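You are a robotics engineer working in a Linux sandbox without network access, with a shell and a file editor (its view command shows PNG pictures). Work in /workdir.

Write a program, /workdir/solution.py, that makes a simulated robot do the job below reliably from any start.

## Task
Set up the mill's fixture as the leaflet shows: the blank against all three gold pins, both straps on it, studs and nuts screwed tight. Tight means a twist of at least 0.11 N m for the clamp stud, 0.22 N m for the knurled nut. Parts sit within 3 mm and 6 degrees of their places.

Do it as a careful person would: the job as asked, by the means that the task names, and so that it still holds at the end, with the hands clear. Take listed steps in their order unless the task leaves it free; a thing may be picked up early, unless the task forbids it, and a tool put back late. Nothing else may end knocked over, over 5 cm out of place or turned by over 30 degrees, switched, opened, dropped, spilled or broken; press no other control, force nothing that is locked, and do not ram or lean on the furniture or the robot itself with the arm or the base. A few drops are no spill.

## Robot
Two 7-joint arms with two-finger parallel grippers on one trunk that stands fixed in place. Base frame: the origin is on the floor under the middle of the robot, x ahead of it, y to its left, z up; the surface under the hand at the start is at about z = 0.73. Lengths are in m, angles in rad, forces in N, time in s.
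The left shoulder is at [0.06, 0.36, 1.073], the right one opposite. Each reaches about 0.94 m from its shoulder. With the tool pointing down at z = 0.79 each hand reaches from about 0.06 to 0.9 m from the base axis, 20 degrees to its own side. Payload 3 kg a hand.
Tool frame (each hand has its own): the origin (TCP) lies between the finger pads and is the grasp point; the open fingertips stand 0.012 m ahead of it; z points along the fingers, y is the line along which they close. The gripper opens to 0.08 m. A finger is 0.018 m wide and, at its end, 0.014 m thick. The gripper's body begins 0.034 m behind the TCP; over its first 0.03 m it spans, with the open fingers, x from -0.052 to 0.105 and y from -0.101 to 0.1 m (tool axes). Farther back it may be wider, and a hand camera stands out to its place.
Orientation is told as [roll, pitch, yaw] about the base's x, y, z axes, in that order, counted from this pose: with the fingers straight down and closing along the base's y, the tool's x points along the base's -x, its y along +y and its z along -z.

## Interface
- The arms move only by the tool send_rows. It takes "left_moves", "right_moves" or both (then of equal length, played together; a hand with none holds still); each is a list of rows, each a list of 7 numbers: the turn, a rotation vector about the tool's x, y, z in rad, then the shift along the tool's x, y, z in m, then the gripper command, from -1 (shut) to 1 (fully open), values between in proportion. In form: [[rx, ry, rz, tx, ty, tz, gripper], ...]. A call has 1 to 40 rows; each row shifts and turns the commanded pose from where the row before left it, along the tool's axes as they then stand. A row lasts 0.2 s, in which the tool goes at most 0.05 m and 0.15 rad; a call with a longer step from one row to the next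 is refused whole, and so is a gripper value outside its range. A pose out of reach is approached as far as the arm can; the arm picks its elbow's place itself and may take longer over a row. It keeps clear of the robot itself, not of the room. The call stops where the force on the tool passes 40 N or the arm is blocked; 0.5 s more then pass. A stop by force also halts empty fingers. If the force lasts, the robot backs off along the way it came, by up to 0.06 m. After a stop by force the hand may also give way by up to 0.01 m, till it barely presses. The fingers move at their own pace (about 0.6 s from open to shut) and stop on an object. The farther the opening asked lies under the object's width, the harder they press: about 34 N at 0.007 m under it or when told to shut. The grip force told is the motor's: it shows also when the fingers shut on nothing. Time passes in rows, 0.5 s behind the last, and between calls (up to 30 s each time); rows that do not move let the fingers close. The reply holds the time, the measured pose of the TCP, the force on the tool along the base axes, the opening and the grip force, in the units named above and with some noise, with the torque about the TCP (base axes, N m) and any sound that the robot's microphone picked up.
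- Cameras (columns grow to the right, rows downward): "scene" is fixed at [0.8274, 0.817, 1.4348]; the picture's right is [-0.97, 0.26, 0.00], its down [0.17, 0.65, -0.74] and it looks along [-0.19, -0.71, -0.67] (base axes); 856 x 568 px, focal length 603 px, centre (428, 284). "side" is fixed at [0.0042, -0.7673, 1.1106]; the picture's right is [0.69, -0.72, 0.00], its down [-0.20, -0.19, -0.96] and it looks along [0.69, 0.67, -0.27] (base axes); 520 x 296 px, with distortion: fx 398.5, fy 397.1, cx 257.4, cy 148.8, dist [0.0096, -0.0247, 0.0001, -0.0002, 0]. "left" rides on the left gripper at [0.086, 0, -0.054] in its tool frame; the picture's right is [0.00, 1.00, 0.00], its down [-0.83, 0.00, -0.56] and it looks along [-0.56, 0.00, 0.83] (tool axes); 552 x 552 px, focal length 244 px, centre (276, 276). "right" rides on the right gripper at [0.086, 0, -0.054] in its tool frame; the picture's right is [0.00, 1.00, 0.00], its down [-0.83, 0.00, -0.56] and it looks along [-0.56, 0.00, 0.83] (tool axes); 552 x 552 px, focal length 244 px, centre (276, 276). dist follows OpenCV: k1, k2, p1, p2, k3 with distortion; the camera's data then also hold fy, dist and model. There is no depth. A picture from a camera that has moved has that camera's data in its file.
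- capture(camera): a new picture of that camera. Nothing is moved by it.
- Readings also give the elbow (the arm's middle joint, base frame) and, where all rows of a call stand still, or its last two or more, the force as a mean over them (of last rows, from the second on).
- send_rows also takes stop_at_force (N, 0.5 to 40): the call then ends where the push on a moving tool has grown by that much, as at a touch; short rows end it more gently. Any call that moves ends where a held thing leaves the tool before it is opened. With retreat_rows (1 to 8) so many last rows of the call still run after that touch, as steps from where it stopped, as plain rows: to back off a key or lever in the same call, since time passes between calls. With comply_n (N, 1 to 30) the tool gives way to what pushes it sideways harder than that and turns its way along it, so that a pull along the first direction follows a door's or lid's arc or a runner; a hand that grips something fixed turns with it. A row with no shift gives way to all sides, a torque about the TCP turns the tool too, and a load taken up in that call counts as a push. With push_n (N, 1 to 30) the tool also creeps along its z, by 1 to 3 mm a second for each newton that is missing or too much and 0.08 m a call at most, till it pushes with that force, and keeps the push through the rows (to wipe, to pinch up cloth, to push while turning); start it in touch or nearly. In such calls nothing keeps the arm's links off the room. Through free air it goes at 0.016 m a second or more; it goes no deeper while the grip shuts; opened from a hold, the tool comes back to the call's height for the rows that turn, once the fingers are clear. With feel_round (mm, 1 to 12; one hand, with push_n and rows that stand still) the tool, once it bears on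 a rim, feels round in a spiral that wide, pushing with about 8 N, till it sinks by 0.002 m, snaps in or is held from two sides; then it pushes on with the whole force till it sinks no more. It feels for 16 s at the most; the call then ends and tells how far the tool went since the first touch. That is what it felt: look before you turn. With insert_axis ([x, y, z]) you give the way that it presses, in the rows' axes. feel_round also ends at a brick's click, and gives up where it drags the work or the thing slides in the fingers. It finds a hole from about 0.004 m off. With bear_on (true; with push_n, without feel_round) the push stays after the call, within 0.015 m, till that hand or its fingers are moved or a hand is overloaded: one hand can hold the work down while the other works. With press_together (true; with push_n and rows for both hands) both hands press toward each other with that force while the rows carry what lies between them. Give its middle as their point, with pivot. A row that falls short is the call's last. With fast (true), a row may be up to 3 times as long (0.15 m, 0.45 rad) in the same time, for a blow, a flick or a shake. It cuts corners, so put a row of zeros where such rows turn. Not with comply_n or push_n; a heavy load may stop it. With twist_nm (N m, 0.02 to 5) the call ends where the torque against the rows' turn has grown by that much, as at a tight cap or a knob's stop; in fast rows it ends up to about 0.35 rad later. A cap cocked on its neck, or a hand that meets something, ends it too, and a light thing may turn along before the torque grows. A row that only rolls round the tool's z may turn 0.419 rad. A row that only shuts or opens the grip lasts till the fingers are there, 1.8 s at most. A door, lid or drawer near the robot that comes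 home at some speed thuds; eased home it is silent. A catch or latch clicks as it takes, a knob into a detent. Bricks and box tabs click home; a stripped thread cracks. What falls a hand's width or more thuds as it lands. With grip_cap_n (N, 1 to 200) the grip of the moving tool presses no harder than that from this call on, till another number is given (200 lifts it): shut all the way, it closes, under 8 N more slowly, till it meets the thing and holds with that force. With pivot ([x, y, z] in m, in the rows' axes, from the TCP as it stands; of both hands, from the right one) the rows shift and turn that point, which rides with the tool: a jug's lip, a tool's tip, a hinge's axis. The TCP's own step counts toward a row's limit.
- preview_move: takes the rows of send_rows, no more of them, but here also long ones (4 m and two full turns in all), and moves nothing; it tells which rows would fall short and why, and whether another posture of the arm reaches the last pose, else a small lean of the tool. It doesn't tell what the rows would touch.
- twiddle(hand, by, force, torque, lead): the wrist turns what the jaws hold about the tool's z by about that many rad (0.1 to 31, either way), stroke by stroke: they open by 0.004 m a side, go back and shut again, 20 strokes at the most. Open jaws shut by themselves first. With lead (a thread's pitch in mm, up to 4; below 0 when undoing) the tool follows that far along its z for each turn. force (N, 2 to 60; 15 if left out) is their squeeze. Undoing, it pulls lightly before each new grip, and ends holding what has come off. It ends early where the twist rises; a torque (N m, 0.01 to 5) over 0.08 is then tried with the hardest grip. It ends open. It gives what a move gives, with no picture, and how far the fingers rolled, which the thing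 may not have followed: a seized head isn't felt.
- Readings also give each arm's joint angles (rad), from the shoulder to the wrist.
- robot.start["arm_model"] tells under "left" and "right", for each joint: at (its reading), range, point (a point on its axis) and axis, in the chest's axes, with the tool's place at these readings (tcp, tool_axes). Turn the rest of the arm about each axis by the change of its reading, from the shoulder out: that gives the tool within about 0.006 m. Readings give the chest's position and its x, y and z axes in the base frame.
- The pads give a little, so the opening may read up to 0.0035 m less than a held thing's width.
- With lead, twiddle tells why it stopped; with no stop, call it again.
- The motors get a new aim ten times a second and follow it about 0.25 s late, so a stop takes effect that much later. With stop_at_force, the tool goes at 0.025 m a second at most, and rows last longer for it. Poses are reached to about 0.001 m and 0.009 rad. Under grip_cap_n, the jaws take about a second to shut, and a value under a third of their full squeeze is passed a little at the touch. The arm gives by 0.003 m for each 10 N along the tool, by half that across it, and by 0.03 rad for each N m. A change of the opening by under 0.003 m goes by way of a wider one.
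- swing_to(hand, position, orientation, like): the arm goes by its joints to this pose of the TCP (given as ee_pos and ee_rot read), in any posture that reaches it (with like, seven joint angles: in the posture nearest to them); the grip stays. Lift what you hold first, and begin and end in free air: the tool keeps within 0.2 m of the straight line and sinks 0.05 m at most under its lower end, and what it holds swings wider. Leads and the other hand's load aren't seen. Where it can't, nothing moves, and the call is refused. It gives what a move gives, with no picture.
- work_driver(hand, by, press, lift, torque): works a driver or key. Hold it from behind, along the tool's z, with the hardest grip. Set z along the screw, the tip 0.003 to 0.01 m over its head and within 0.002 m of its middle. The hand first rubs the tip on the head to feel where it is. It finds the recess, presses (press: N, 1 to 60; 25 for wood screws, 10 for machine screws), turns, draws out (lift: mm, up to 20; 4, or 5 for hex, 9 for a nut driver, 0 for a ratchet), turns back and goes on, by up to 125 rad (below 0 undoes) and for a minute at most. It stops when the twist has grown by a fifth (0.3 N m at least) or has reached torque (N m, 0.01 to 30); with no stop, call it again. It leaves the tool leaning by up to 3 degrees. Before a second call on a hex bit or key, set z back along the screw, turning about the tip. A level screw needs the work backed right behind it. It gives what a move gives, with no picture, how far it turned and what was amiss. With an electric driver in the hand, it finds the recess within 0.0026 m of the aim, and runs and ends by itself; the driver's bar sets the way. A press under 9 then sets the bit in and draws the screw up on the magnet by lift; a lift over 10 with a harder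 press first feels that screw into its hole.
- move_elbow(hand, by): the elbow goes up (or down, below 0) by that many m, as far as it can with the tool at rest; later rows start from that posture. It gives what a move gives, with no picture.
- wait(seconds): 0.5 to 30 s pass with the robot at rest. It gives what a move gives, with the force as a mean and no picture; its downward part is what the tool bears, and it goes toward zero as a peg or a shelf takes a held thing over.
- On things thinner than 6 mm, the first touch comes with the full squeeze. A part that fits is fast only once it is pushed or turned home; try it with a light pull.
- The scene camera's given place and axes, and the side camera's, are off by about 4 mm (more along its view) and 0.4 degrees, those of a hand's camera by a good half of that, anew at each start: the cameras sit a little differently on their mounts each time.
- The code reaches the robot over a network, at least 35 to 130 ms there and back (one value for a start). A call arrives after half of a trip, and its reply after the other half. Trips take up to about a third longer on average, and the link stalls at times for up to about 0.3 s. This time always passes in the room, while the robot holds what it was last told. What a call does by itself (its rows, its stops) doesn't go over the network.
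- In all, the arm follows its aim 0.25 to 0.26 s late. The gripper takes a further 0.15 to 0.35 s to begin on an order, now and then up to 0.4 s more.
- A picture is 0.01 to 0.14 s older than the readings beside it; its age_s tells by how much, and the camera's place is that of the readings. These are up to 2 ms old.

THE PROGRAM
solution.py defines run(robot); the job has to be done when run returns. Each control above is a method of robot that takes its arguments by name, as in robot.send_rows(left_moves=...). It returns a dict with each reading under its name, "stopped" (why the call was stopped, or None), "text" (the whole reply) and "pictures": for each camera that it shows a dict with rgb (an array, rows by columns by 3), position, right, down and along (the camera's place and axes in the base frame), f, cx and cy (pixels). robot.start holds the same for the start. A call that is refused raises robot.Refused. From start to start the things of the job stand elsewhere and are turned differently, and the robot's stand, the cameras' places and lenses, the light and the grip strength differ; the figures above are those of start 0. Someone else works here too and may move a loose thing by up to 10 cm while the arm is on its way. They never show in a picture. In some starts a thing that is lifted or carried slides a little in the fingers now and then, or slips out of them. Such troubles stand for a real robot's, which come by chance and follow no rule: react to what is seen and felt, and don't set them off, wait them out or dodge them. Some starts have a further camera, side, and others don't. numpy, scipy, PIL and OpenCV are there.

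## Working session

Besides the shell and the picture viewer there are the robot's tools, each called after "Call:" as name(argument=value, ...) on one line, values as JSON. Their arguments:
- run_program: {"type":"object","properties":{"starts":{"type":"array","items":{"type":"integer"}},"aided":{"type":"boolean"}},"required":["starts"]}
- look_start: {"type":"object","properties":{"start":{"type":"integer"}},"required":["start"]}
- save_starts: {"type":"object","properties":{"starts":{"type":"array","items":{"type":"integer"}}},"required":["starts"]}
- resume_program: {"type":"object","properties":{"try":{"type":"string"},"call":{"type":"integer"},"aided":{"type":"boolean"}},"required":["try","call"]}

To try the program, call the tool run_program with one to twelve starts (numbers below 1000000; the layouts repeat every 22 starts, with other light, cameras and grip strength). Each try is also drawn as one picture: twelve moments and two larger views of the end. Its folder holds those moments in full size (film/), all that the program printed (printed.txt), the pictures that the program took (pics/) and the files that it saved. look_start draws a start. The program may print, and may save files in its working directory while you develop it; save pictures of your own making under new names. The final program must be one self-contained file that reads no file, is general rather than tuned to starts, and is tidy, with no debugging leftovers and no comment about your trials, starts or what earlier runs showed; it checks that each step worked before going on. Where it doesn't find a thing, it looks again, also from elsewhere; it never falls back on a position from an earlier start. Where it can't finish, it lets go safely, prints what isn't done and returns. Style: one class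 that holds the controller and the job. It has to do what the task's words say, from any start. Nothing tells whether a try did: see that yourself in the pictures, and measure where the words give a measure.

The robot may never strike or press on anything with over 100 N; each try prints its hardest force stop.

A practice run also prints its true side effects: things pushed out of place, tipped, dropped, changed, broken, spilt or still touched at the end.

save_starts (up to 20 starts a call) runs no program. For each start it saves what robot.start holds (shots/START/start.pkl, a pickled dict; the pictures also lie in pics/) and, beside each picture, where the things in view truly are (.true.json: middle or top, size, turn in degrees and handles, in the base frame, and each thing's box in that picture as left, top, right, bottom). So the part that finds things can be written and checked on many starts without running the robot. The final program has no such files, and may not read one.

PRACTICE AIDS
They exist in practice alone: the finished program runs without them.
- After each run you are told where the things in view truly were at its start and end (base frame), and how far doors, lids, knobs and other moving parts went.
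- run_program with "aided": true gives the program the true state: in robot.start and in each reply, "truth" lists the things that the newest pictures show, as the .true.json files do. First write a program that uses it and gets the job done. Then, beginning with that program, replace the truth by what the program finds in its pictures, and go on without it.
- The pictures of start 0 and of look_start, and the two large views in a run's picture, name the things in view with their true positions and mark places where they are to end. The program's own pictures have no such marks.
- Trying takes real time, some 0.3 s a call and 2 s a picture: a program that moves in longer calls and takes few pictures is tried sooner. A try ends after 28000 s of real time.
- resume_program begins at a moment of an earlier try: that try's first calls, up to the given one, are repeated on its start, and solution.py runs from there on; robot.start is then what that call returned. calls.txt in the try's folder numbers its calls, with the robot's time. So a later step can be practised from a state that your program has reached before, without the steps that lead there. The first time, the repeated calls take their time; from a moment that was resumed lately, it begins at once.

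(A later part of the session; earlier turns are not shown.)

View /workdir/tmp/sc1.png

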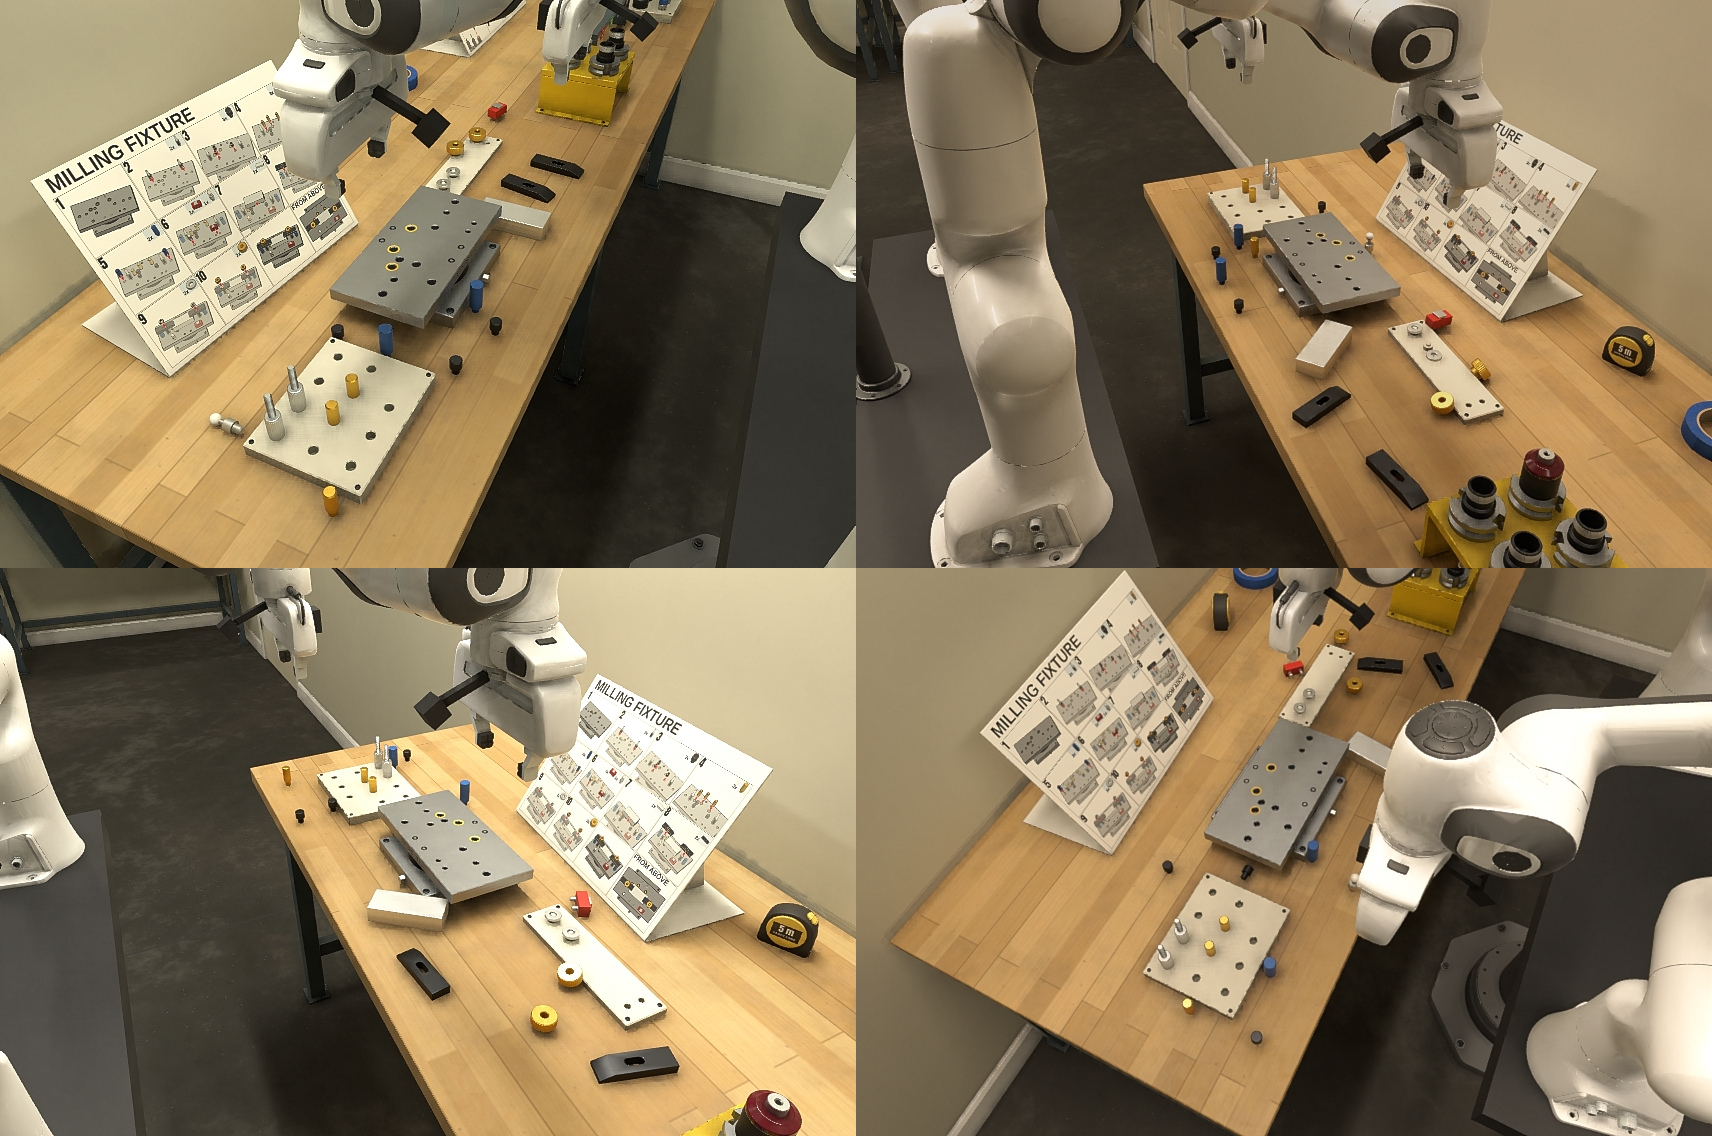

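View /workdir/tmp/sc2.png

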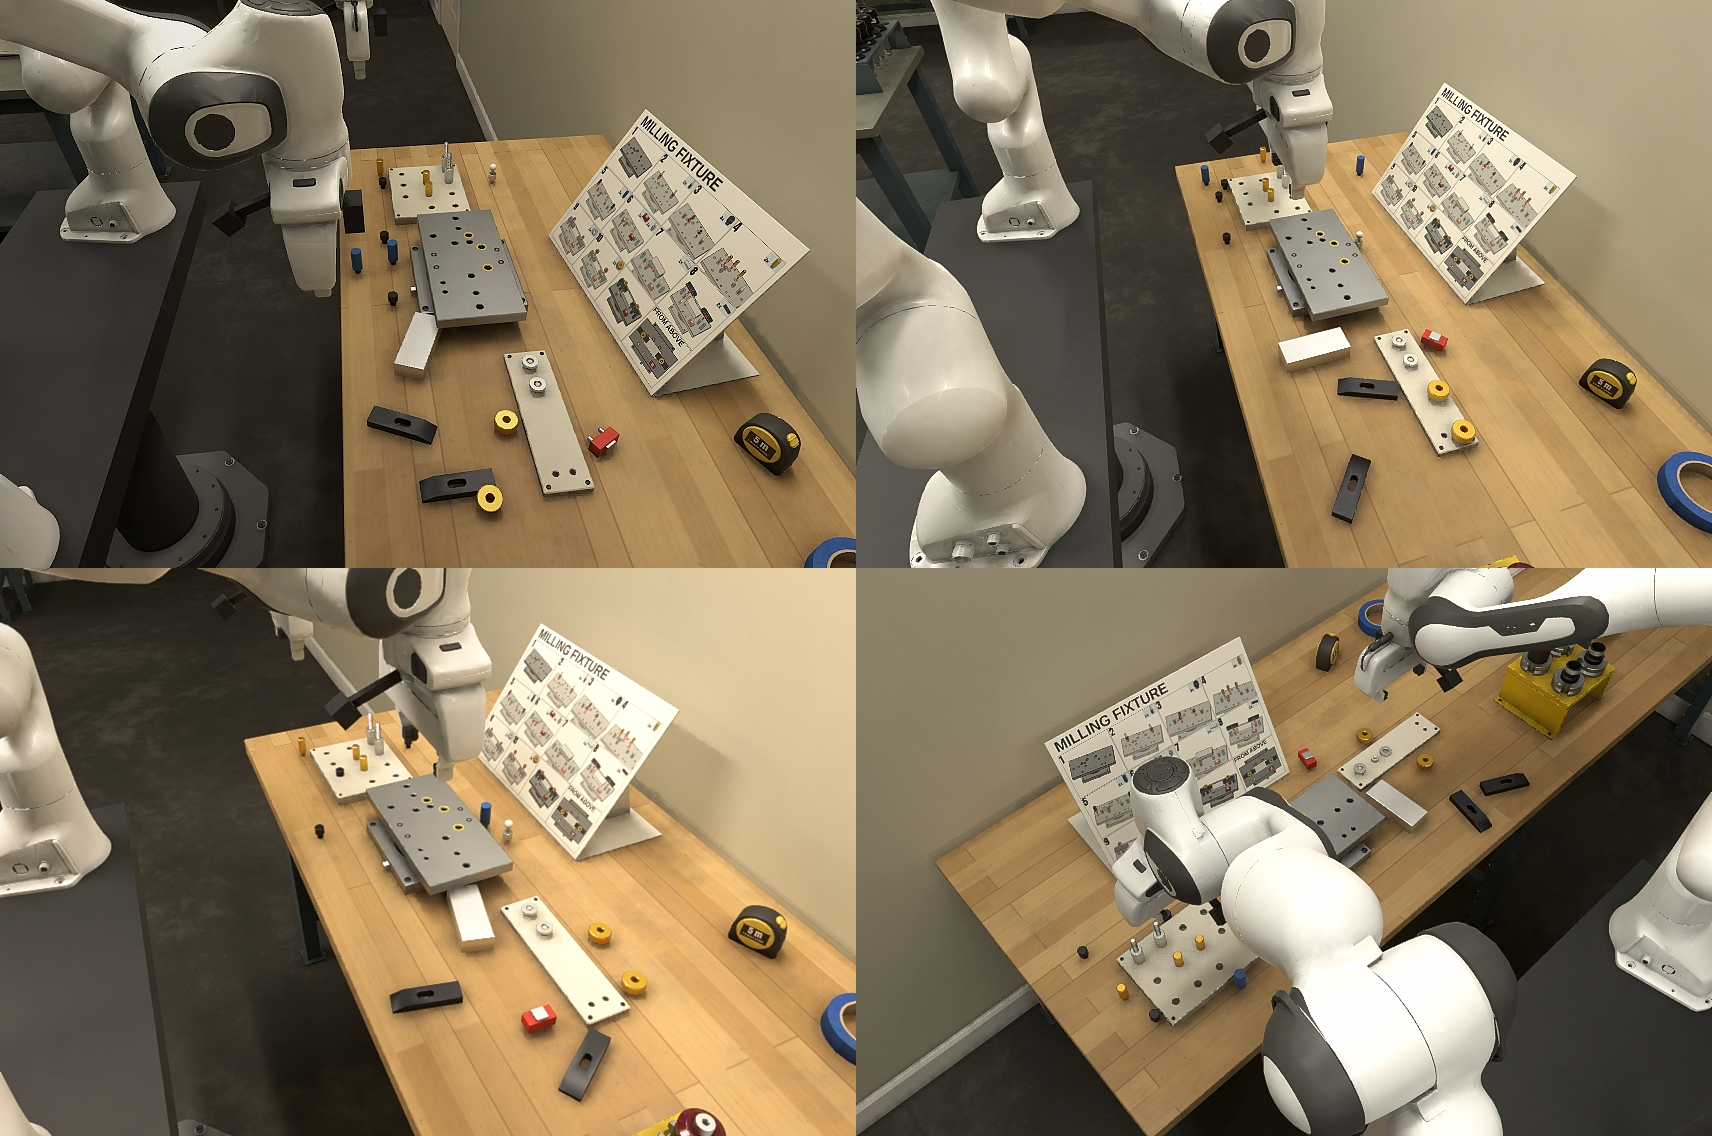

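View /workdir/runs/003_start1/pics/000_scene.png

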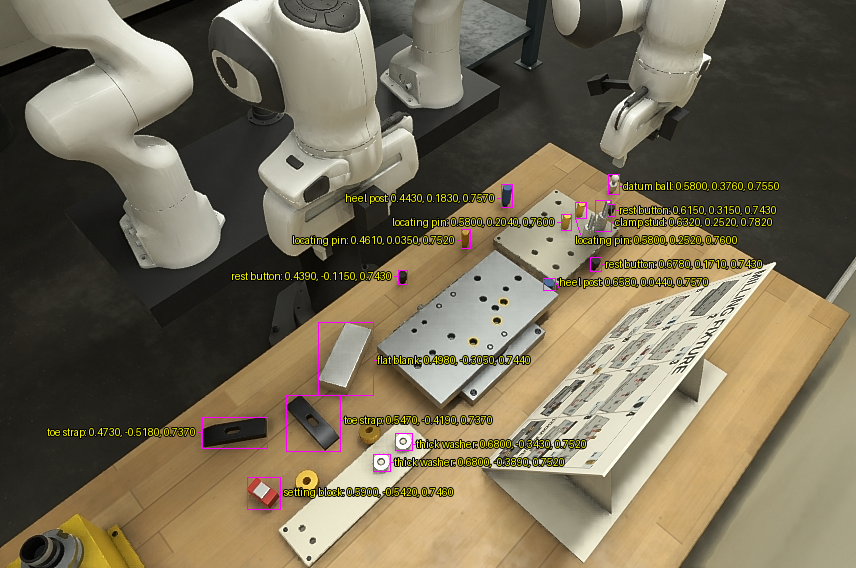

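```bash
cd /workdir; python3 -c "
import json,cv2,numpy as np
for s in range(22):
    t=json.load(open(f'shots/{s}/pics/000_scene.true.json'))
    print('start',s, [(th['name'],th['tilt'],th['centre']) for th in t['things'] if th['tilt']!=0], [th['centre'][:2] for th in t['things'] if 'stud' in th['name']], [th['centre'] for th in t['things'] if 'washer' in th['name']], set(th['name'] for th in t['things'])-{'rest button','locating pin','datum ball','setting block','flat blank','heel post','toe strap','thick washer','clamp stud'})
ims=[cv2.resize(cv2.imread(f'shots/{s}/pics/000_scene.png'),(642,426),interpolation=cv2.INTER_AREA) for s in range(12,22)]+[np.zeros((426,642,3),np.uint8)]*2
cv2.imwrite('tmp/a.png',np.vstack([np.hstack(ims[i*3:i*3+3]) for i in range(4)]))
import pickle
for s in range(22):
    p=pickle.load(open(f'shots/{s}/start.pkl','rb'))
    print(s,[k for k in p if k in ('scene','side','left','right','pictures')],p['left']['f'],p['right']['f'],p['left']['rgb'].shape,p['scene']['rgb'].shape, 'dist' in p['left'],'dist' in p['scene'],p['left_ee_pos'],p['right_ee_pos'],p['left_ee_rot'],p['chest position'])
"
```

```text
start 0 [('locating pin', 90, [0.56, 0.381, 0.738])] [[0.732, 0.402]] [[0.78, -0.193, 0.752], [0.784, -0.262, 0.744]] set()
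start 1 [] [[0.632, 0.252]] [[0.68, -0.343, 0.752], [0.68, -0.389, 0.752]] set()
start 2 [('datum ball', 90, [0.64, 0.526, 0.739])] [[0.682, 0.452]] [[0.73, -0.142, 0.752], [0.729, -0.188, 0.752]] set()
start 3 [('rest button', 90, [0.74, 0.384, 0.739])] [[0.682, 0.402]] [[0.73, -0.193, 0.752], [0.732, -0.262, 0.744]] set()
start 4 [('datum ball', 90, [0.756, 0.359, 0.739])] [[0.682, 0.352]] [[0.73, -0.243, 0.752], [0.73, -0.288, 0.752]] set()
start 5 [('setting block', 4, [0.733, -0.183, 0.747])] [[0.632, 0.402]] [[0.68, -0.193, 0.752], [0.679, -0.261, 0.744]] set()
start 6 [('setting block', 90, [0.845, -0.178, 0.741])] [[0.732, 0.402]] [[0.78, -0.193, 0.752], [0.78, -0.239, 0.752]] set()
start 7 [('rest button', 90, [0.651, 0.295, 0.739]), ('setting block', 90, [0.795, -0.2, 0.741])] [[0.682, 0.502]] [[0.73, -0.093, 0.752], [0.73, -0.139, 0.752]] set()
start 8 [('setting block', 90, [0.849, -0.289, 0.741])] [[0.732, 0.452]] [[0.78, -0.143, 0.752], [0.78, -0.189, 0.752]] set()
start 9 [] [[0.632, 0.352]] [[0.68, -0.243, 0.752], [0.68, -0.289, 0.752]] set()
start 10 [] [[0.682, 0.502]] [[0.73, -0.094, 0.752], [0.73, -0.139, 0.752]] set()
start 11 [] [[0.632, 0.352]] [[0.679, -0.243, 0.752], [0.68, -0.321, 0.744]] set()
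start 12 [('heel post', 90, [0.557, 0.426, 0.74])] [[0.732, 0.402]] [[0.78, -0.193, 0.752], [0.78, -0.239, 0.752]] set()
start 13 [('setting block', 90, [0.853, -0.205, 0.741])] [[0.732, 0.402]] [[0.78, -0.193, 0.752], [0.78, -0.239, 0.752]] set()
start 14 [('setting block', 4, [0.786, -0.2, 0.747])] [[0.682, 0.452]] [[0.73, -0.143, 0.752], [0.732, -0.217, 0.744]] set()
start 15 [('heel post', 90, [0.581, 0.239, 0.74])] [[0.682, 0.452]] [[0.73, -0.143, 0.752], [0.732, -0.213, 0.744]] set()
start 16 [('heel post', 90, [0.707, 0.362, 0.74])] [[0.632, 0.352]] [[0.68, -0.243, 0.752], [0.68, -0.289, 0.752]] set()
start 17 [('rest button', 90, [0.488, 0.56, 0.739])] [[0.632, 0.502]] [[0.68, -0.093, 0.752], [0.68, -0.139, 0.752]] set()
start 18 [] [[0.632, 0.452]] [[0.68, -0.143, 0.752], [0.68, -0.189, 0.752]] set()
start 19 [('heel post', 90, [0.704, 0.397, 0.74])] [[0.632, 0.452]] [[0.68, -0.143, 0.752], [0.68, -0.189, 0.752]] set()
start 20 [] [[0.732, 0.502]] [[0.78, -0.093, 0.752], [0.777, -0.163, 0.744]] set()
start 21 [('thick washer', 22, [0.734, -0.155, 0.749])] [[0.682, 0.502]] [[0.73, -0.093, 0.752], [0.734, -0.155, 0.749]] set()Traceback (most recent call last):
  File "<string>", line 11, in <module>
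    print(s,[k for k in p if k in ('scene','side','left','right','pictures')],p['left']['f'],p['right']['f'],p['left']['rgb'].shape,p['scene']['rgb'].shape, 'dist' in p['left'],'dist' in p['scene'],p['left_ee_pos'],p['right_ee_pos'],p['left_ee_rot'],p['chest position'])
                                                                              ~^^^^^^^^
KeyError: 'left'
```

View /workdir/tmp/a.png

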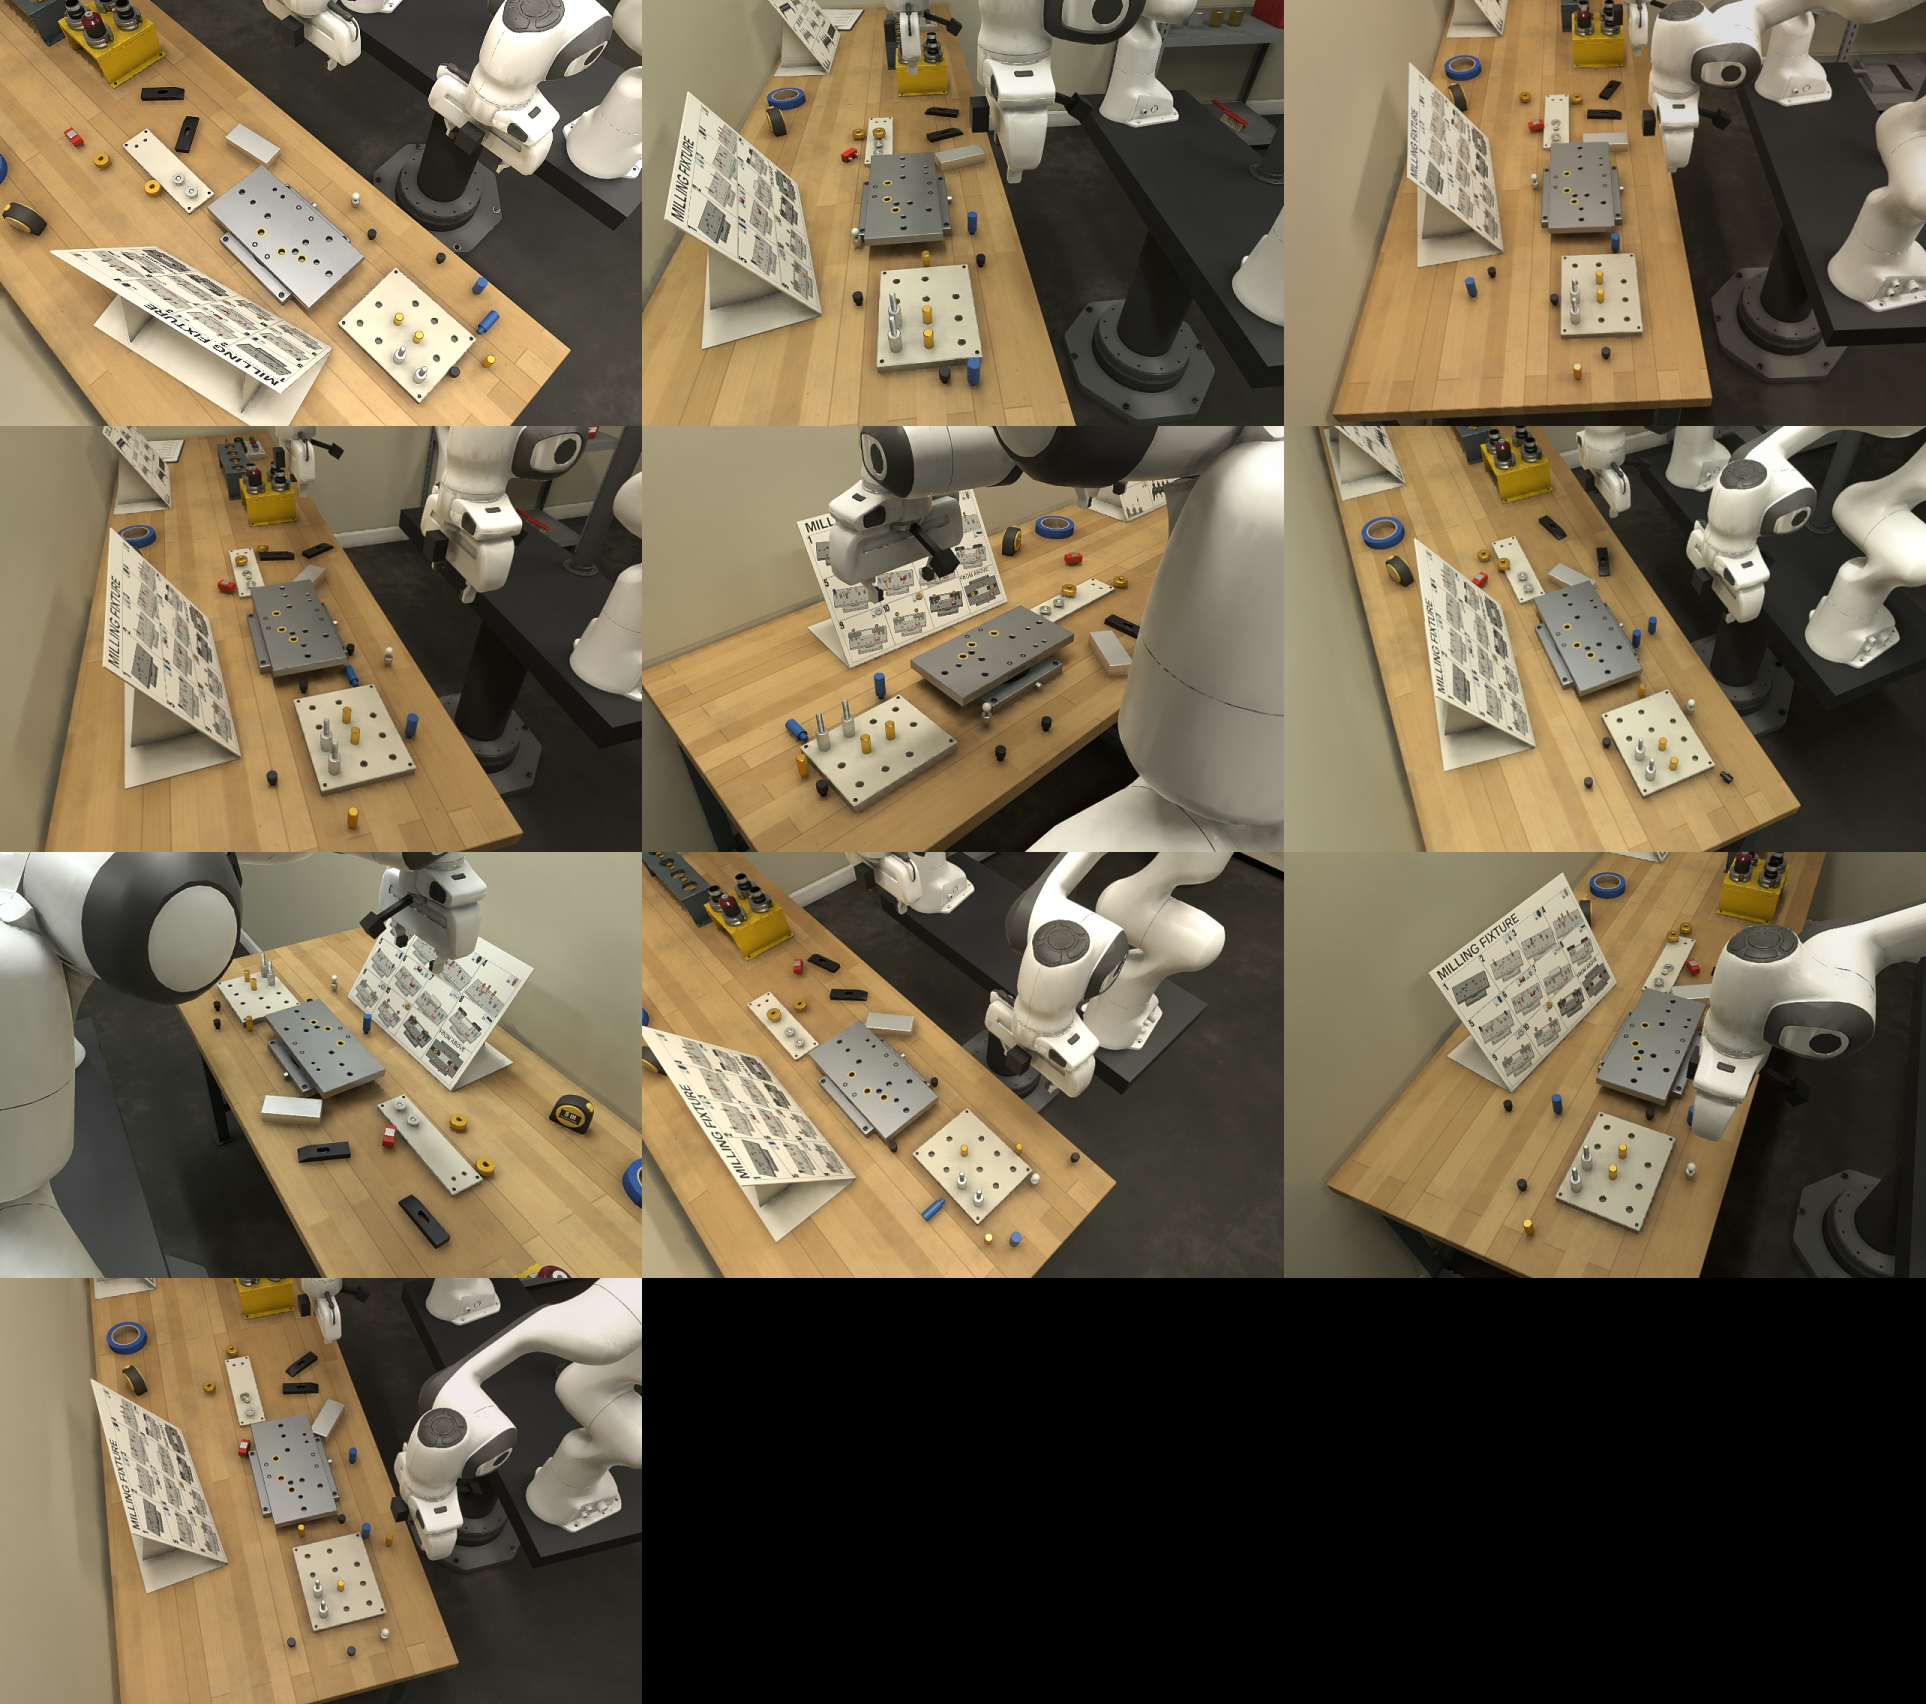

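```bash
cd /workdir; python3 -c "
import pickle
for s in range(22):
    p=pickle.load(open(f'shots/{s}/start.pkl','rb'))
    q=p['pictures']
    print(s,list(q),q['left']['f'],q['right']['f'],q['left']['rgb'].shape,q['scene']['rgb'].shape, 'dist' in q['left'],'dist' in q['scene'],p['left_ee_pos'],p['right_ee_pos'],p['left_ee_rot'],p['chest position'], [round(float(a-b),4) for a,b in zip(q['left']['position'],p['left_ee_pos'])],q['left']['along'])
"
```

```text
0 ['scene', 'right', 'left', 'side'] 243.6 243.6 (552, 552, 3) (568, 856, 3) False False [0.5705, 0.1756, 0.9951] [0.5604, -0.251, 0.9971] [0.0, 0.0, 0.0] [0.0, -0.0001, 1.0731] [-0.0859, -0.0001, 0.0545] [ 5.631e-01 -1.000e-04 -8.264e-01]
1 ['scene', 'right', 'left', 'side'] 243.6 243.6 (552, 552, 3) (568, 856, 3) False False [0.67, 0.1975, 1.0143] [0.5454, -0.2861, 1.0904] [0.0, 0.0, 0.0] [-0.0, -0.0001, 1.0731] [-0.0861, 0.0002, 0.0546] [ 0.5634  0.001  -0.8261]
2 ['scene', 'right', 'left', 'side'] 243.6 243.6 (552, 552, 3) (568, 856, 3) False False [0.4874, 0.2913, 1.0205] [0.671, -0.1689, 1.037] [0.0, 0.0, 0.0] [-0.0, 0.0, 1.073] [-0.0849, 0.0001, 0.0548] [ 0.5621  0.0013 -0.8271]
3 ['scene', 'right', 'left', 'side'] 243.6 243.6 (552, 552, 3) (568, 856, 3) False False [0.4582, 0.3102, 1.0312] [0.6163, -0.1077, 1.0256] [0.0, 0.0, 0.0] [0.0, 0.0001, 1.0729] [-0.0851, 0.0004, 0.0545] [ 5.623e-01 -3.000e-04 -8.269e-01]
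4 ['scene', 'right', 'left', 'side'] 243.6 243.6 (552, 552, 3) (568, 856, 3) False False [0.6502, 0.1686, 1.0373] [0.5197, -0.2281, 1.0244] [0.0, 0.0, 0.0] [-0.0003, 0.0001, 1.073] [-0.0862, -0.0002, 0.0546] [ 0.5617  0.0009 -0.8274]
5 ['scene', 'right', 'left', 'side'] 243.6 243.6 (552, 552, 3) (568, 856, 3) False False [0.5273, 0.2637, 1.0802] [0.6208, -0.2903, 1.0801] [0.0, 0.0, 0.0] [0.0001, -0.0001, 1.0729] [-0.0861, -0.0004, 0.0548] [ 0.5632  0.0023 -0.8263]
6 ['scene', 'right', 'left', 'side'] 243.6 243.6 (552, 552, 3) (568, 856, 3) False False [0.5309, 0.253, 1.0559] [0.6465, -0.2316, 1.0721] [0.0, 0.0, 0.0] [0.0001, 0.0, 1.0731] [-0.085, -0.0002, 0.0547] [ 5.624e-01 -2.000e-04 -8.268e-01]
7 ['scene', 'right', 'left', 'side'] 243.6 243.6 (552, 552, 3) (568, 856, 3) False False [0.3938, 0.355, 1.0157] [0.695, -0.0289, 0.9984] [0.0, 0.0, 0.0] [0.0, 0.0, 1.0728] [-0.0857, 0.0008, 0.0547] [ 5.622e-01 -4.000e-04 -8.270e-01]
8 ['scene', 'right', 'left', 'side'] 243.6 243.6 (552, 552, 3) (568, 856, 3) False False [0.5495, 0.3198, 1.0674] [0.487, -0.1804, 1.0258] [0.0, 0.0, 0.0] [0.0002, 0.0001, 1.0729] [-0.0863, -0.0002, 0.0548] [ 0.5635 -0.0013 -0.8262]
9 ['scene', 'right', 'left', 'side'] 243.6 243.6 (552, 552, 3) (568, 856, 3) False False [0.5854, 0.2865, 1.0265] [0.4968, -0.1483, 1.0765] [0.0, 0.0, 0.0] [0.0001, 0.0001, 1.073] [-0.086, 0.0001, 0.0547] [ 5.620e-01  4.000e-04 -8.272e-01]
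10 ['scene', 'right', 'left', 'side'] 243.6 243.6 (552, 552, 3) (568, 856, 3) False False [0.4965, 0.3368, 1.0691] [0.5423, -0.1109, 1.0949] [0.0, 0.0, 0.0] [-0.0, -0.0003, 1.0731] [-0.0859, 0.0005, 0.0544] [ 5.612e-01  3.000e-04 -8.277e-01]
11 ['scene', 'right', 'left', 'side'] 243.6 243.6 (552, 552, 3) (568, 856, 3) False False [0.5521, 0.2796, 0.9921] [0.5957, -0.2184, 1.0731] [0.0, 0.0, 0.0] [-0.0001, 0.0, 1.073] [-0.0858, 0.0006, 0.0543] [ 0.5631  0.0016 -0.8264]
12 ['scene', 'right', 'left', 'side'] 243.6 243.6 (552, 552, 3) (568, 856, 3) False False [0.4579, 0.2354, 1.0281] [0.5182, -0.0891, 1.0597] [0.0, 0.0, 0.0] [0.0, 0.0, 1.073] [-0.0858, -0.0004, 0.0545] [ 0.5621 -0.0011 -0.8271]
13 ['scene', 'right', 'left', 'side'] 243.6 243.6 (552, 552, 3) (568, 856, 3) False False [0.5515, 0.3007, 1.0331] [0.6758, -0.1482, 1.0055] [0.0, 0.0, 0.0] [-0.0002, 0.0, 1.0731] [-0.0859, -0.0004, 0.0546] [ 5.618e-01 -3.000e-04 -8.273e-01]
14 ['scene', 'right', 'left', 'side'] 243.6 243.6 (552, 552, 3) (568, 856, 3) False False [0.4915, 0.2602, 1.0326] [0.5246, -0.1296, 1.0453] [0.0, 0.0, 0.0] [0.0001, 0.0002, 1.0729] [-0.086, -0.0002, 0.0545] [ 5.617e-01  1.000e-04 -8.274e-01]
15 ['scene', 'right', 'left', 'side'] 243.6 243.6 (552, 552, 3) (568, 856, 3) False False [0.4499, 0.3232, 1.007] [0.5926, -0.1646, 0.9961] [0.0, 0.0, 0.0] [0.0001, -0.0002, 1.073] [-0.0852, 0.0001, 0.0542] [ 5.617e-01  8.000e-04 -8.274e-01]
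16 ['scene', 'right', 'left', 'side'] 243.6 243.6 (552, 552, 3) (568, 856, 3) False False [0.5645, 0.221, 1.0401] [0.5118, -0.1562, 1.0921] [0.0, 0.0, 0.0] [0.0001, 0.0, 1.073] [-0.0849, 0.0, 0.0546] [ 0.5637  0.     -0.8259]
17 ['scene', 'right', 'left', 'side'] 243.6 243.6 (552, 552, 3) (568, 856, 3) False False [0.4205, 0.3311, 1.0153] [0.4815, -0.0587, 0.9922] [0.0, 0.0, 0.0] [0.0001, 0.0, 1.073] [-0.086, 0.0001, 0.0547] [ 5.626e-01  4.000e-04 -8.267e-01]
18 ['scene', 'right', 'left', 'side'] 243.6 243.6 (552, 552, 3) (568, 856, 3) False False [0.4546, 0.2457, 1.0878] [0.6807, -0.126, 1.0969] [0.0, 0.0, 0.0] [0.0001, 0.0001, 1.073] [-0.0856, -0.0006, 0.0547] [ 5.632e-01 -1.000e-04 -8.264e-01]
19 ['scene', 'right', 'left', 'side'] 243.6 243.6 (552, 552, 3) (568, 856, 3) False False [0.4616, 0.3962, 1.015] [0.4051, -0.0662, 1.0842] [0.0, 0.0, 0.0] [-0.0001, -0.0001, 1.073] [-0.086, 0.0004, 0.0546] [ 0.5609  0.0018 -0.8278]
20 ['scene', 'right', 'left', 'side'] 243.6 243.6 (552, 552, 3) (568, 856, 3) False False [0.5328, 0.4015, 1.0041] [0.411, -0.5905, 1.0625] [0.0, 0.0, 0.0] [0.0, -0.0001, 1.0728] [-0.0854, -0.0002, 0.0545] [ 0.5629  0.0016 -0.8266]
21 ['scene', 'right', 'left', 'side'] 243.6 243.6 (552, 552, 3) (568, 856, 3) False False [0.4909, 0.4649, 1.0165] [0.5304, -0.0869, 1.0167] [0.0, 0.0, 0.0] [0.0, -0.0001, 1.073] [-0.0859, 0.0004, 0.0546] [ 5.620e-01  5.000e-04 -8.271e-01]
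```

```bash
cd /workdir; cat > tmp/g.py <<'E'
import numpy as np, json, pickle
def ray(c,u,v):
    d=np.array(c['along'])+np.array(c['right'])*(u-c['cx'])/c['f']+np.array(c['down'])*(v-c['cy'])/c['f']
    return np.array(c['position']),d/np.linalg.norm(d)
def onz(c,u,v,z):
    p,d=ray(c,u,v); return p+d*(z-p[2])/d[2]
def proj(c,P):
    q=np.asarray(P)-np.array(c['position']); z=q@np.array(c['along'])
    return np.stack([c['cx']+c['f']*(q@np.array(c['right']))/z,c['cy']+c['f']*(q@np.array(c['down']))/z],-1)
def tri(rs):
    A=np.zeros((3,3));b=np.zeros(3)
    for p,d in rs:
        M=np.eye(3)-np.outer(d,d);A+=M;b+=M@p
    return np.linalg.solve(A,b)
E
cd tmp; python3 -c "
from g import *
q=pickle.load(open('../shots/0/start.pkl','rb'))['pictures']
print(onz(q['scene'],265,397,.73),onz(q['scene'],226,236,.73),onz(q['scene'],125,438,.73))
print(onz(q['left'],310,366,.73),onz(q['right'],307,383,.73))
print(tri([ray(q['scene'],82,290),ray(q['side'],262,70)]),tri([ray(q['scene'],88,123),ray(q['side'],367,74)]))
for u,v in [(353,247),(359,269),(374,282)]: print(onz(q['scene'],u,v,.78))
print(tri([ray(q['scene'],353,247),ray(q['right'],513,323)]))
"
```

```text
[0.91855661 0.24306059 0.73      ] [ 0.96685898 -0.15946694  0.73      ] [1.10628364 0.26427694 0.73      ]
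[0.93341054 0.24764105 0.73      ] [ 0.99134868 -0.18066749  0.73      ]
[1.07694891 0.24208381 0.98380033] [ 1.12139389 -0.1563855   0.99180187]
[ 0.745205   -0.00232178  0.78      ]
[0.74524381 0.05768239 0.78      ]
[0.72734521 0.09560301 0.78      ]
[0.73377851 0.06510211 0.82054373]
```

```bash
cd /workdir; mkdir -p dev; cat > dev/base.py <<'E'
import numpy as np, cv2, pickle, os, time
from scipy.spatial.transform import Rotation as Rot
R0=np.diag([-1.,1,-1])
def RR(roll=0,pitch=0,yaw=0): return Rot.from_euler('xyz',[roll,pitch,yaw]).as_matrix()@R0
class B:
    def __init__(s,robot):
        s.r=robot; s.last=robot.start; s.g={'left':1.,'right':1.}; s.n=0
    def pose(s,h): return np.array(s.last[h+'_ee_pos']),RR(*s.last[h+'_ee_rot'])
    def rows(s,h,p,R,g=None,v=0.045,w=0.14):
        p0,Ra=s.pose(h); p=np.array(p,float)
        if g is not None: s.g[h]=g
        rv=Rot.from_matrix(Ra.T@R).as_rotvec()
        n=int(max(1,np.ceil(np.linalg.norm(p-p0)/v),np.ceil(np.linalg.norm(rv)/w)))
        out=[]
        for i in range(n):
            Ri=Ra@Rot.from_rotvec(rv*i/n).as_matrix()
            out.append([*map(float,rv/n),*map(float,Ri.T@(p-p0)/n),s.g[h]])
        return out
    def go(s,h,p,R,g=None,v=0.045,w=0.14,**k):
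        rows=s.rows(h,p,R,g,v,w)
        for i in range(0,len(rows),40):
            s.last=s.r.send_rows(**{h+'_moves':rows[i:i+40]},**k)
            if s.last['stopped']: break
        q,Rq=s.pose(h)
        print('go',h,np.round(p,4),'err',np.round((q-p)*1000,1),np.round(Rot.from_matrix(Rq@R.T).as_rotvec(),3),s.last['stopped'],'t',s.last['clock'],list(s.last.get('pictures',{})))
        return s.last
    def cap(s,c,name=None):
        r=s.r.capture(camera=c); s.last=r
        p=r['pictures'][c]
        s.n+=1
        pickle.dump(dict(r),open(f'cap_{name or s.n}.pkl','wb'))
        return p
E
cat > dev/e1.py <<'E'
def run(robot):
    b=B(robot)
    print(os.getcwd(), os.path.exists('/workdir/dev'))
    BL=np.array([.93,.247,.73]); ex=np.array([.045,-.417,0]); ex/=np.linalg.norm(ex)
    ey=np.array([.147,.016,.254]); ey/=np.linalg.norm(ey); n=np.cross(ex,ey); print(n)
    b.go('right',[.5,-.4,1.05],RR())
    R=RR(0,-0.55,0.1)
    def view(P,d,R,nm):
        al=R@np.array([-.56,0,.83]); dn=R@np.array([-.83,0,-.56])
        a=al-0.1*dn; a/=np.linalg.norm(a)
        c=P-a*d
        p=c-R@np.array([.086,0,-.054])
        b.go('left',p,R,stop_at_force=None) if 0 else b.go('left',p,R)
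        b.cap('left',nm)
    view(BL+ex*.2+ey*.15,.30,R,'all')
    for j,v in enumerate([.21,.13,.05]):
        for i,u in enumerate([.06,.16,.26,.36][::1 if j%2==0 else -1]):
            view(BL+ex*u+ey*v,.155,R,f'l{j}{i}')
    b.go('left',[.65,.05,1.0],RR(0,0.5,0)); b.cap('left','f0')
    b.go('left',[.66,.05,.88],RR(0,0.5,0)); b.cap('left','f1')
    b.go('left',[.70,.05,.88],RR(0,0,0)); b.cap('left','f2')
E
cat dev/base.py dev/e1.py > solution.py
```

```text
(no output)
```

Call:
run_program(starts=[0])

```text
start 0: the program crashed; ended at 4 s after 3 calls; force stops 0; side effects: none; picture: runs/004_start0/film.png
truly, at the start (base frame, m): rest button middle [0.514, 0.111, 0.743], turned 119.0 degrees; locating pin middle [0.56, 0.381, 0.738], turned -90.0 degrees; rest button middle [0.641, 0.494, 0.743], turned 75.0 degrees; locating pin middle [0.68, 0.354, 0.76], turned -90.0 degrees; rest button middle [0.78, 0.306, 0.743], turned -44.0 degrees; locating pin middle [0.623, 0.168, 0.752], turned -102.0 degrees; datum ball middle [0.825, 0.377, 0.755], turned -145.0 degrees; setting block middle [0.866, -0.13, 0.746], turned -122.0 degrees; flat blank middle [0.587, -0.131, 0.744], turned -172.0 degrees; heel post middle [0.789, 0.474, 0.757], turned -24.0 degrees; toe strap middle [0.568, -0.32, 0.737], turned -178.0 degrees; thick washer middle [0.78, -0.193, 0.752], turned -90.0 degrees; heel post middle [0.605, -0.049, 0.757], turned 176.0 degrees; toe strap middle [0.614, -0.469, 0.737], turned -129.0 degrees; thick washer middle [0.784, -0.262, 0.744], turned -90.0 degrees; clamp stud middle [0.732, 0.402, 0.782], turned -90.0 degrees
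truly, at the end (base frame, m): rest button middle [0.514, 0.111, 0.743], turned 119.0 degrees; locating pin middle [0.56, 0.381, 0.738], turned -90.0 degrees; rest button middle [0.641, 0.494, 0.743], turned 75.0 degrees; locating pin middle [0.68, 0.354, 0.76], turned -90.0 degrees; rest button middle [0.78, 0.306, 0.743], turned -44.0 degrees; locating pin middle [0.623, 0.168, 0.752], turned -102.0 degrees; datum ball middle [0.825, 0.377, 0.755], turned -145.0 degrees; setting block middle [0.866, -0.13, 0.746], turned -122.0 degrees; flat blank middle [0.587, -0.131, 0.744], turned -172.0 degrees; heel post middle [0.789, 0.474, 0.757], turned -24.0 degrees; toe strap middle [0.568, -0.32, 0.737], turned -178.0 degrees; thick washer middle [0.78, -0.193, 0.752], turned -90.0 degrees; heel post middle [0.605, -0.049, 0.757], turned 176.0 degrees; toe strap middle [0.614, -0.469, 0.737], turned -129.0 degrees; thick washer middle [0.784, -0.262, 0.744], turned -90.0 degrees; clamp stud middle [0.732, 0.402, 0.782], turned -90.0 degrees
/workdir/runs/004_start0 True
[-0.85923203 -0.09272288  0.50311289]
go right [ 0.5  -0.4   1.05] err [ 0.8 -1.   2.1] [ 0.004 -0.002  0.002] None t 1.4 []
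go left [0.8695 0.0406 1.0094] err [-2.7  1.6 -0.5] [-0.002  0.004 -0.005] None t 3.8 []
Traceback (most recent call last):
  File "solution.py", line 50, in run
    view(BL+ex*u+ey*v,.155,R,f'l{j}{i}')
    ~~~~^^^^^^^^^^^^^^^^^^^^^^^^^^^^^^^^
  File "solution.py", line 45, in view
    b.go('left',p,R,stop_at_force=None) if 0 else b.go('left',p,R)
                                                  ~~~~^^^^^^^^^^^^
  File "solution.py", line 20, in go
    rows=s.rows(h,p,R,g,v,w)
  File "solution.py", line 10, in rows
    p0,Ra=s.pose(h); p=np.array(p,float)
          ~~~~~~^^^
  File "solution.py", line 8, in pose
    def pose(s,h): return np.array(s.last[h+'_ee_pos']),RR(*s.last[h+'_ee_rot'])
                                   ~~~~~~^^^^^^^^^^^^^
KeyError: 'left_ee_pos'
```

```bash
cd /workdir; sed -i 's/r=s.r.capture(camera=c); s.last=r/r=s.r.capture(camera=c)/; s/pickle.dump(dict(r),/pickle.dump(dict(r,last=dict(s.last)),/' dev/base.py; cat dev/base.py dev/e1.py > solution.py; python3 -c "
import pickle
r=pickle.load(open('runs/004_start0/cap_all.pkl','rb')); print(r['text'], r.keys())"; ls runs/004_start0 runs/004_start0/*/; cat runs/004_start0/calls.txt
```

```text
taken dict_keys(['stopped', 'text', 'taken', 'pictures'])
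runs/004_start0:
calls.txt
cap_all.pkl
film
film.png
pics
printed.txt
solution.py

runs/004_start0/film/:
00_0s.png
01_0s.png
02_0s.png
03_0s.png
04_0s.png
05_0s.png
06_4s.png
07_4s.png
08_4s.png
09_4s.png
10_4s.png
11_4s.png

runs/004_start0/pics/:
000_left.json
000_left.png
000_right.json
000_right.png
000_scene.json
000_scene.png
000_side.json
000_side.png
003_left.json
003_left.png
1 1.4 s send_rows
2 3.8 s send_rows
3 3.8 s capture
```

Call:
run_program(starts=[0])

```text
start 0: the program ran to its end; ended at 22 s after 33 calls; force stops 0; side effects: none; picture: runs/005_start0/film.png
truly, at the start (base frame, m): rest button middle [0.514, 0.111, 0.743], turned 119.0 degrees; locating pin middle [0.56, 0.381, 0.738], turned -90.0 degrees; rest button middle [0.641, 0.494, 0.743], turned 75.0 degrees; locating pin middle [0.68, 0.354, 0.76], turned -90.0 degrees; rest button middle [0.78, 0.306, 0.743], turned -44.0 degrees; locating pin middle [0.623, 0.168, 0.752], turned -102.0 degrees; datum ball middle [0.825, 0.377, 0.755], turned -145.0 degrees; setting block middle [0.866, -0.13, 0.746], turned -122.0 degrees; flat blank middle [0.587, -0.131, 0.744], turned -172.0 degrees; heel post middle [0.789, 0.474, 0.757], turned -24.0 degrees; toe strap middle [0.568, -0.32, 0.737], turned -178.0 degrees; thick washer middle [0.78, -0.193, 0.752], turned -90.0 degrees; heel post middle [0.605, -0.049, 0.757], turned 176.0 degrees; toe strap middle [0.614, -0.469, 0.737], turned -129.0 degrees; thick washer middle [0.784, -0.262, 0.744], turned -90.0 degrees; clamp stud middle [0.732, 0.402, 0.782], turned -90.0 degrees
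truly, at the end (base frame, m): rest button middle [0.514, 0.111, 0.743], turned 119.0 degrees; locating pin middle [0.56, 0.381, 0.738], turned -90.0 degrees; rest button middle [0.641, 0.494, 0.743], turned 75.0 degrees; locating pin middle [0.68, 0.354, 0.76], turned -90.0 degrees; rest button middle [0.78, 0.306, 0.743], turned -44.0 degrees; locating pin middle [0.623, 0.168, 0.752], turned -102.0 degrees; datum ball middle [0.825, 0.377, 0.755], turned -145.0 degrees; setting block middle [0.866, -0.13, 0.746], turned -122.0 degrees; flat blank middle [0.587, -0.131, 0.744], turned -172.0 degrees; heel post middle [0.789, 0.474, 0.757], turned -24.0 degrees; toe strap middle [0.568, -0.32, 0.737], turned -178.0 degrees; thick washer middle [0.78, -0.193, 0.752], turned -90.0 degrees; heel post middle [0.605, -0.049, 0.757], turned 176.0 degrees; toe strap middle [0.614, -0.469, 0.737], turned -129.0 degrees; thick washer middle [0.784, -0.262, 0.744], turned -90.0 degrees; clamp stud middle [0.732, 0.402, 0.782], turned -90.0 degrees
/workdir/runs/005_start0 True
[-0.85923203 -0.09272288  0.50311289]
go right [ 0.5  -0.4   1.05] err [ 0.8 -1.   2.1] [ 0.004 -0.002  0.002] None t 1.4 []
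go left [0.8695 0.0406 1.0094] err [-2.7  1.6 -0.5] [-0.002  0.004 -0.005] None t 3.8 []
go left [1.0092 0.1955 0.9883] err [ -98.8 -104.4   16.5] [ 0.002 -0.002 -0.001] None t 5.1 []
go left [1.0199 0.0961 0.9883] err [-108.7   -4.1   16.2] [ 0.002 -0.005 -0.001] None t 5.9 []
go left [ 1.0307 -0.0033  0.9883] err [-119.7   94.    16.3] [ 0.    -0.003 -0.002] None t 6.9 []
go left [ 1.0414 -0.1027  0.9883] err [-130.4  193.5   16.2] [ 0.    -0.003 -0.002] None t 7.9 []
go left [ 1.0014 -0.1071  0.9192] err [-91.1 197.   84.3] [ 0.002 -0.003 -0.001] None t 9.1 []
go left [ 0.9906 -0.0077  0.9192] err [-80.1  96.7  84.5] [ 0.    -0.005 -0.002] None t 9.9 []
go left [0.9799 0.0918 0.9192] err [-69.   -1.7  82. ] [ 0.002 -0.003 -0.001] None t 10.8 []
go left [0.9692 0.1912 0.9192] err [-55.1 -93.8  76.4] [ 0.    -0.003 -0.002] None t 11.7 []
go left [0.9292 0.1868 0.8501] err [1.9 1.8 1.1] [ 0.    -0.002 -0.002] None t 13.4 []
go left [0.9399 0.0874 0.8501] err [-7.4 82.6  1.7] [-0.004 -0.     0.   ] None t 14.4 []
go left [ 0.9506 -0.012   0.8501] err [-19.  179.3   2.7] [-0.006 -0.001  0.001] None t 15.3 []
go left [ 0.9614 -0.1114  0.8501] err [-30.5 275.3   2. ] [-0.004  0.002  0.   ] None t 16.2 []
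go left [0.65 0.05 1.  ] err [ 1.4 -2.  -3.5] [ 0.002 -0.003  0.001] None t 18.9 []
go left [0.66 0.05 0.88] err [-0.2 -0.1  2.4] [0.    0.001 0.   ] None t 20.1 []
go left [0.7  0.05 0.88] err [-1.2  0.8  0.7] [-0.005 -0.     0.002] None t 21.6 []
```

```bash
cd /workdir; ls runs/005_start0/pics | grep png; python3 -c "
import pickle,cv2,numpy as np
def L(n): return pickle.load(open(f'runs/005_start0/cap_{n}.pkl','rb'))['pictures']['left']['rgb'][::-1,::-1,::-1]
cv2.imwrite('tmp/a.png',np.hstack([cv2.resize(L(n)[130:,:],None,fx=1.8,fy=1.8,interpolation=cv2.INTER_CUBIC) for n in ['all','l20']]))
cv2.imwrite('tmp/b.png',np.hstack([L(n) for n in ['f0','f1','f2']]))
"
```

```text
000_left.png
000_right.png
000_scene.png
000_side.png
003_left.png
006_left.png
008_left.png
010_left.png
012_left.png
014_left.png
016_left.png
019_left.png
021_left.png
023_left.png
025_left.png
027_left.png
030_left.png
032_left.png
034_left.png
037_left.png
```

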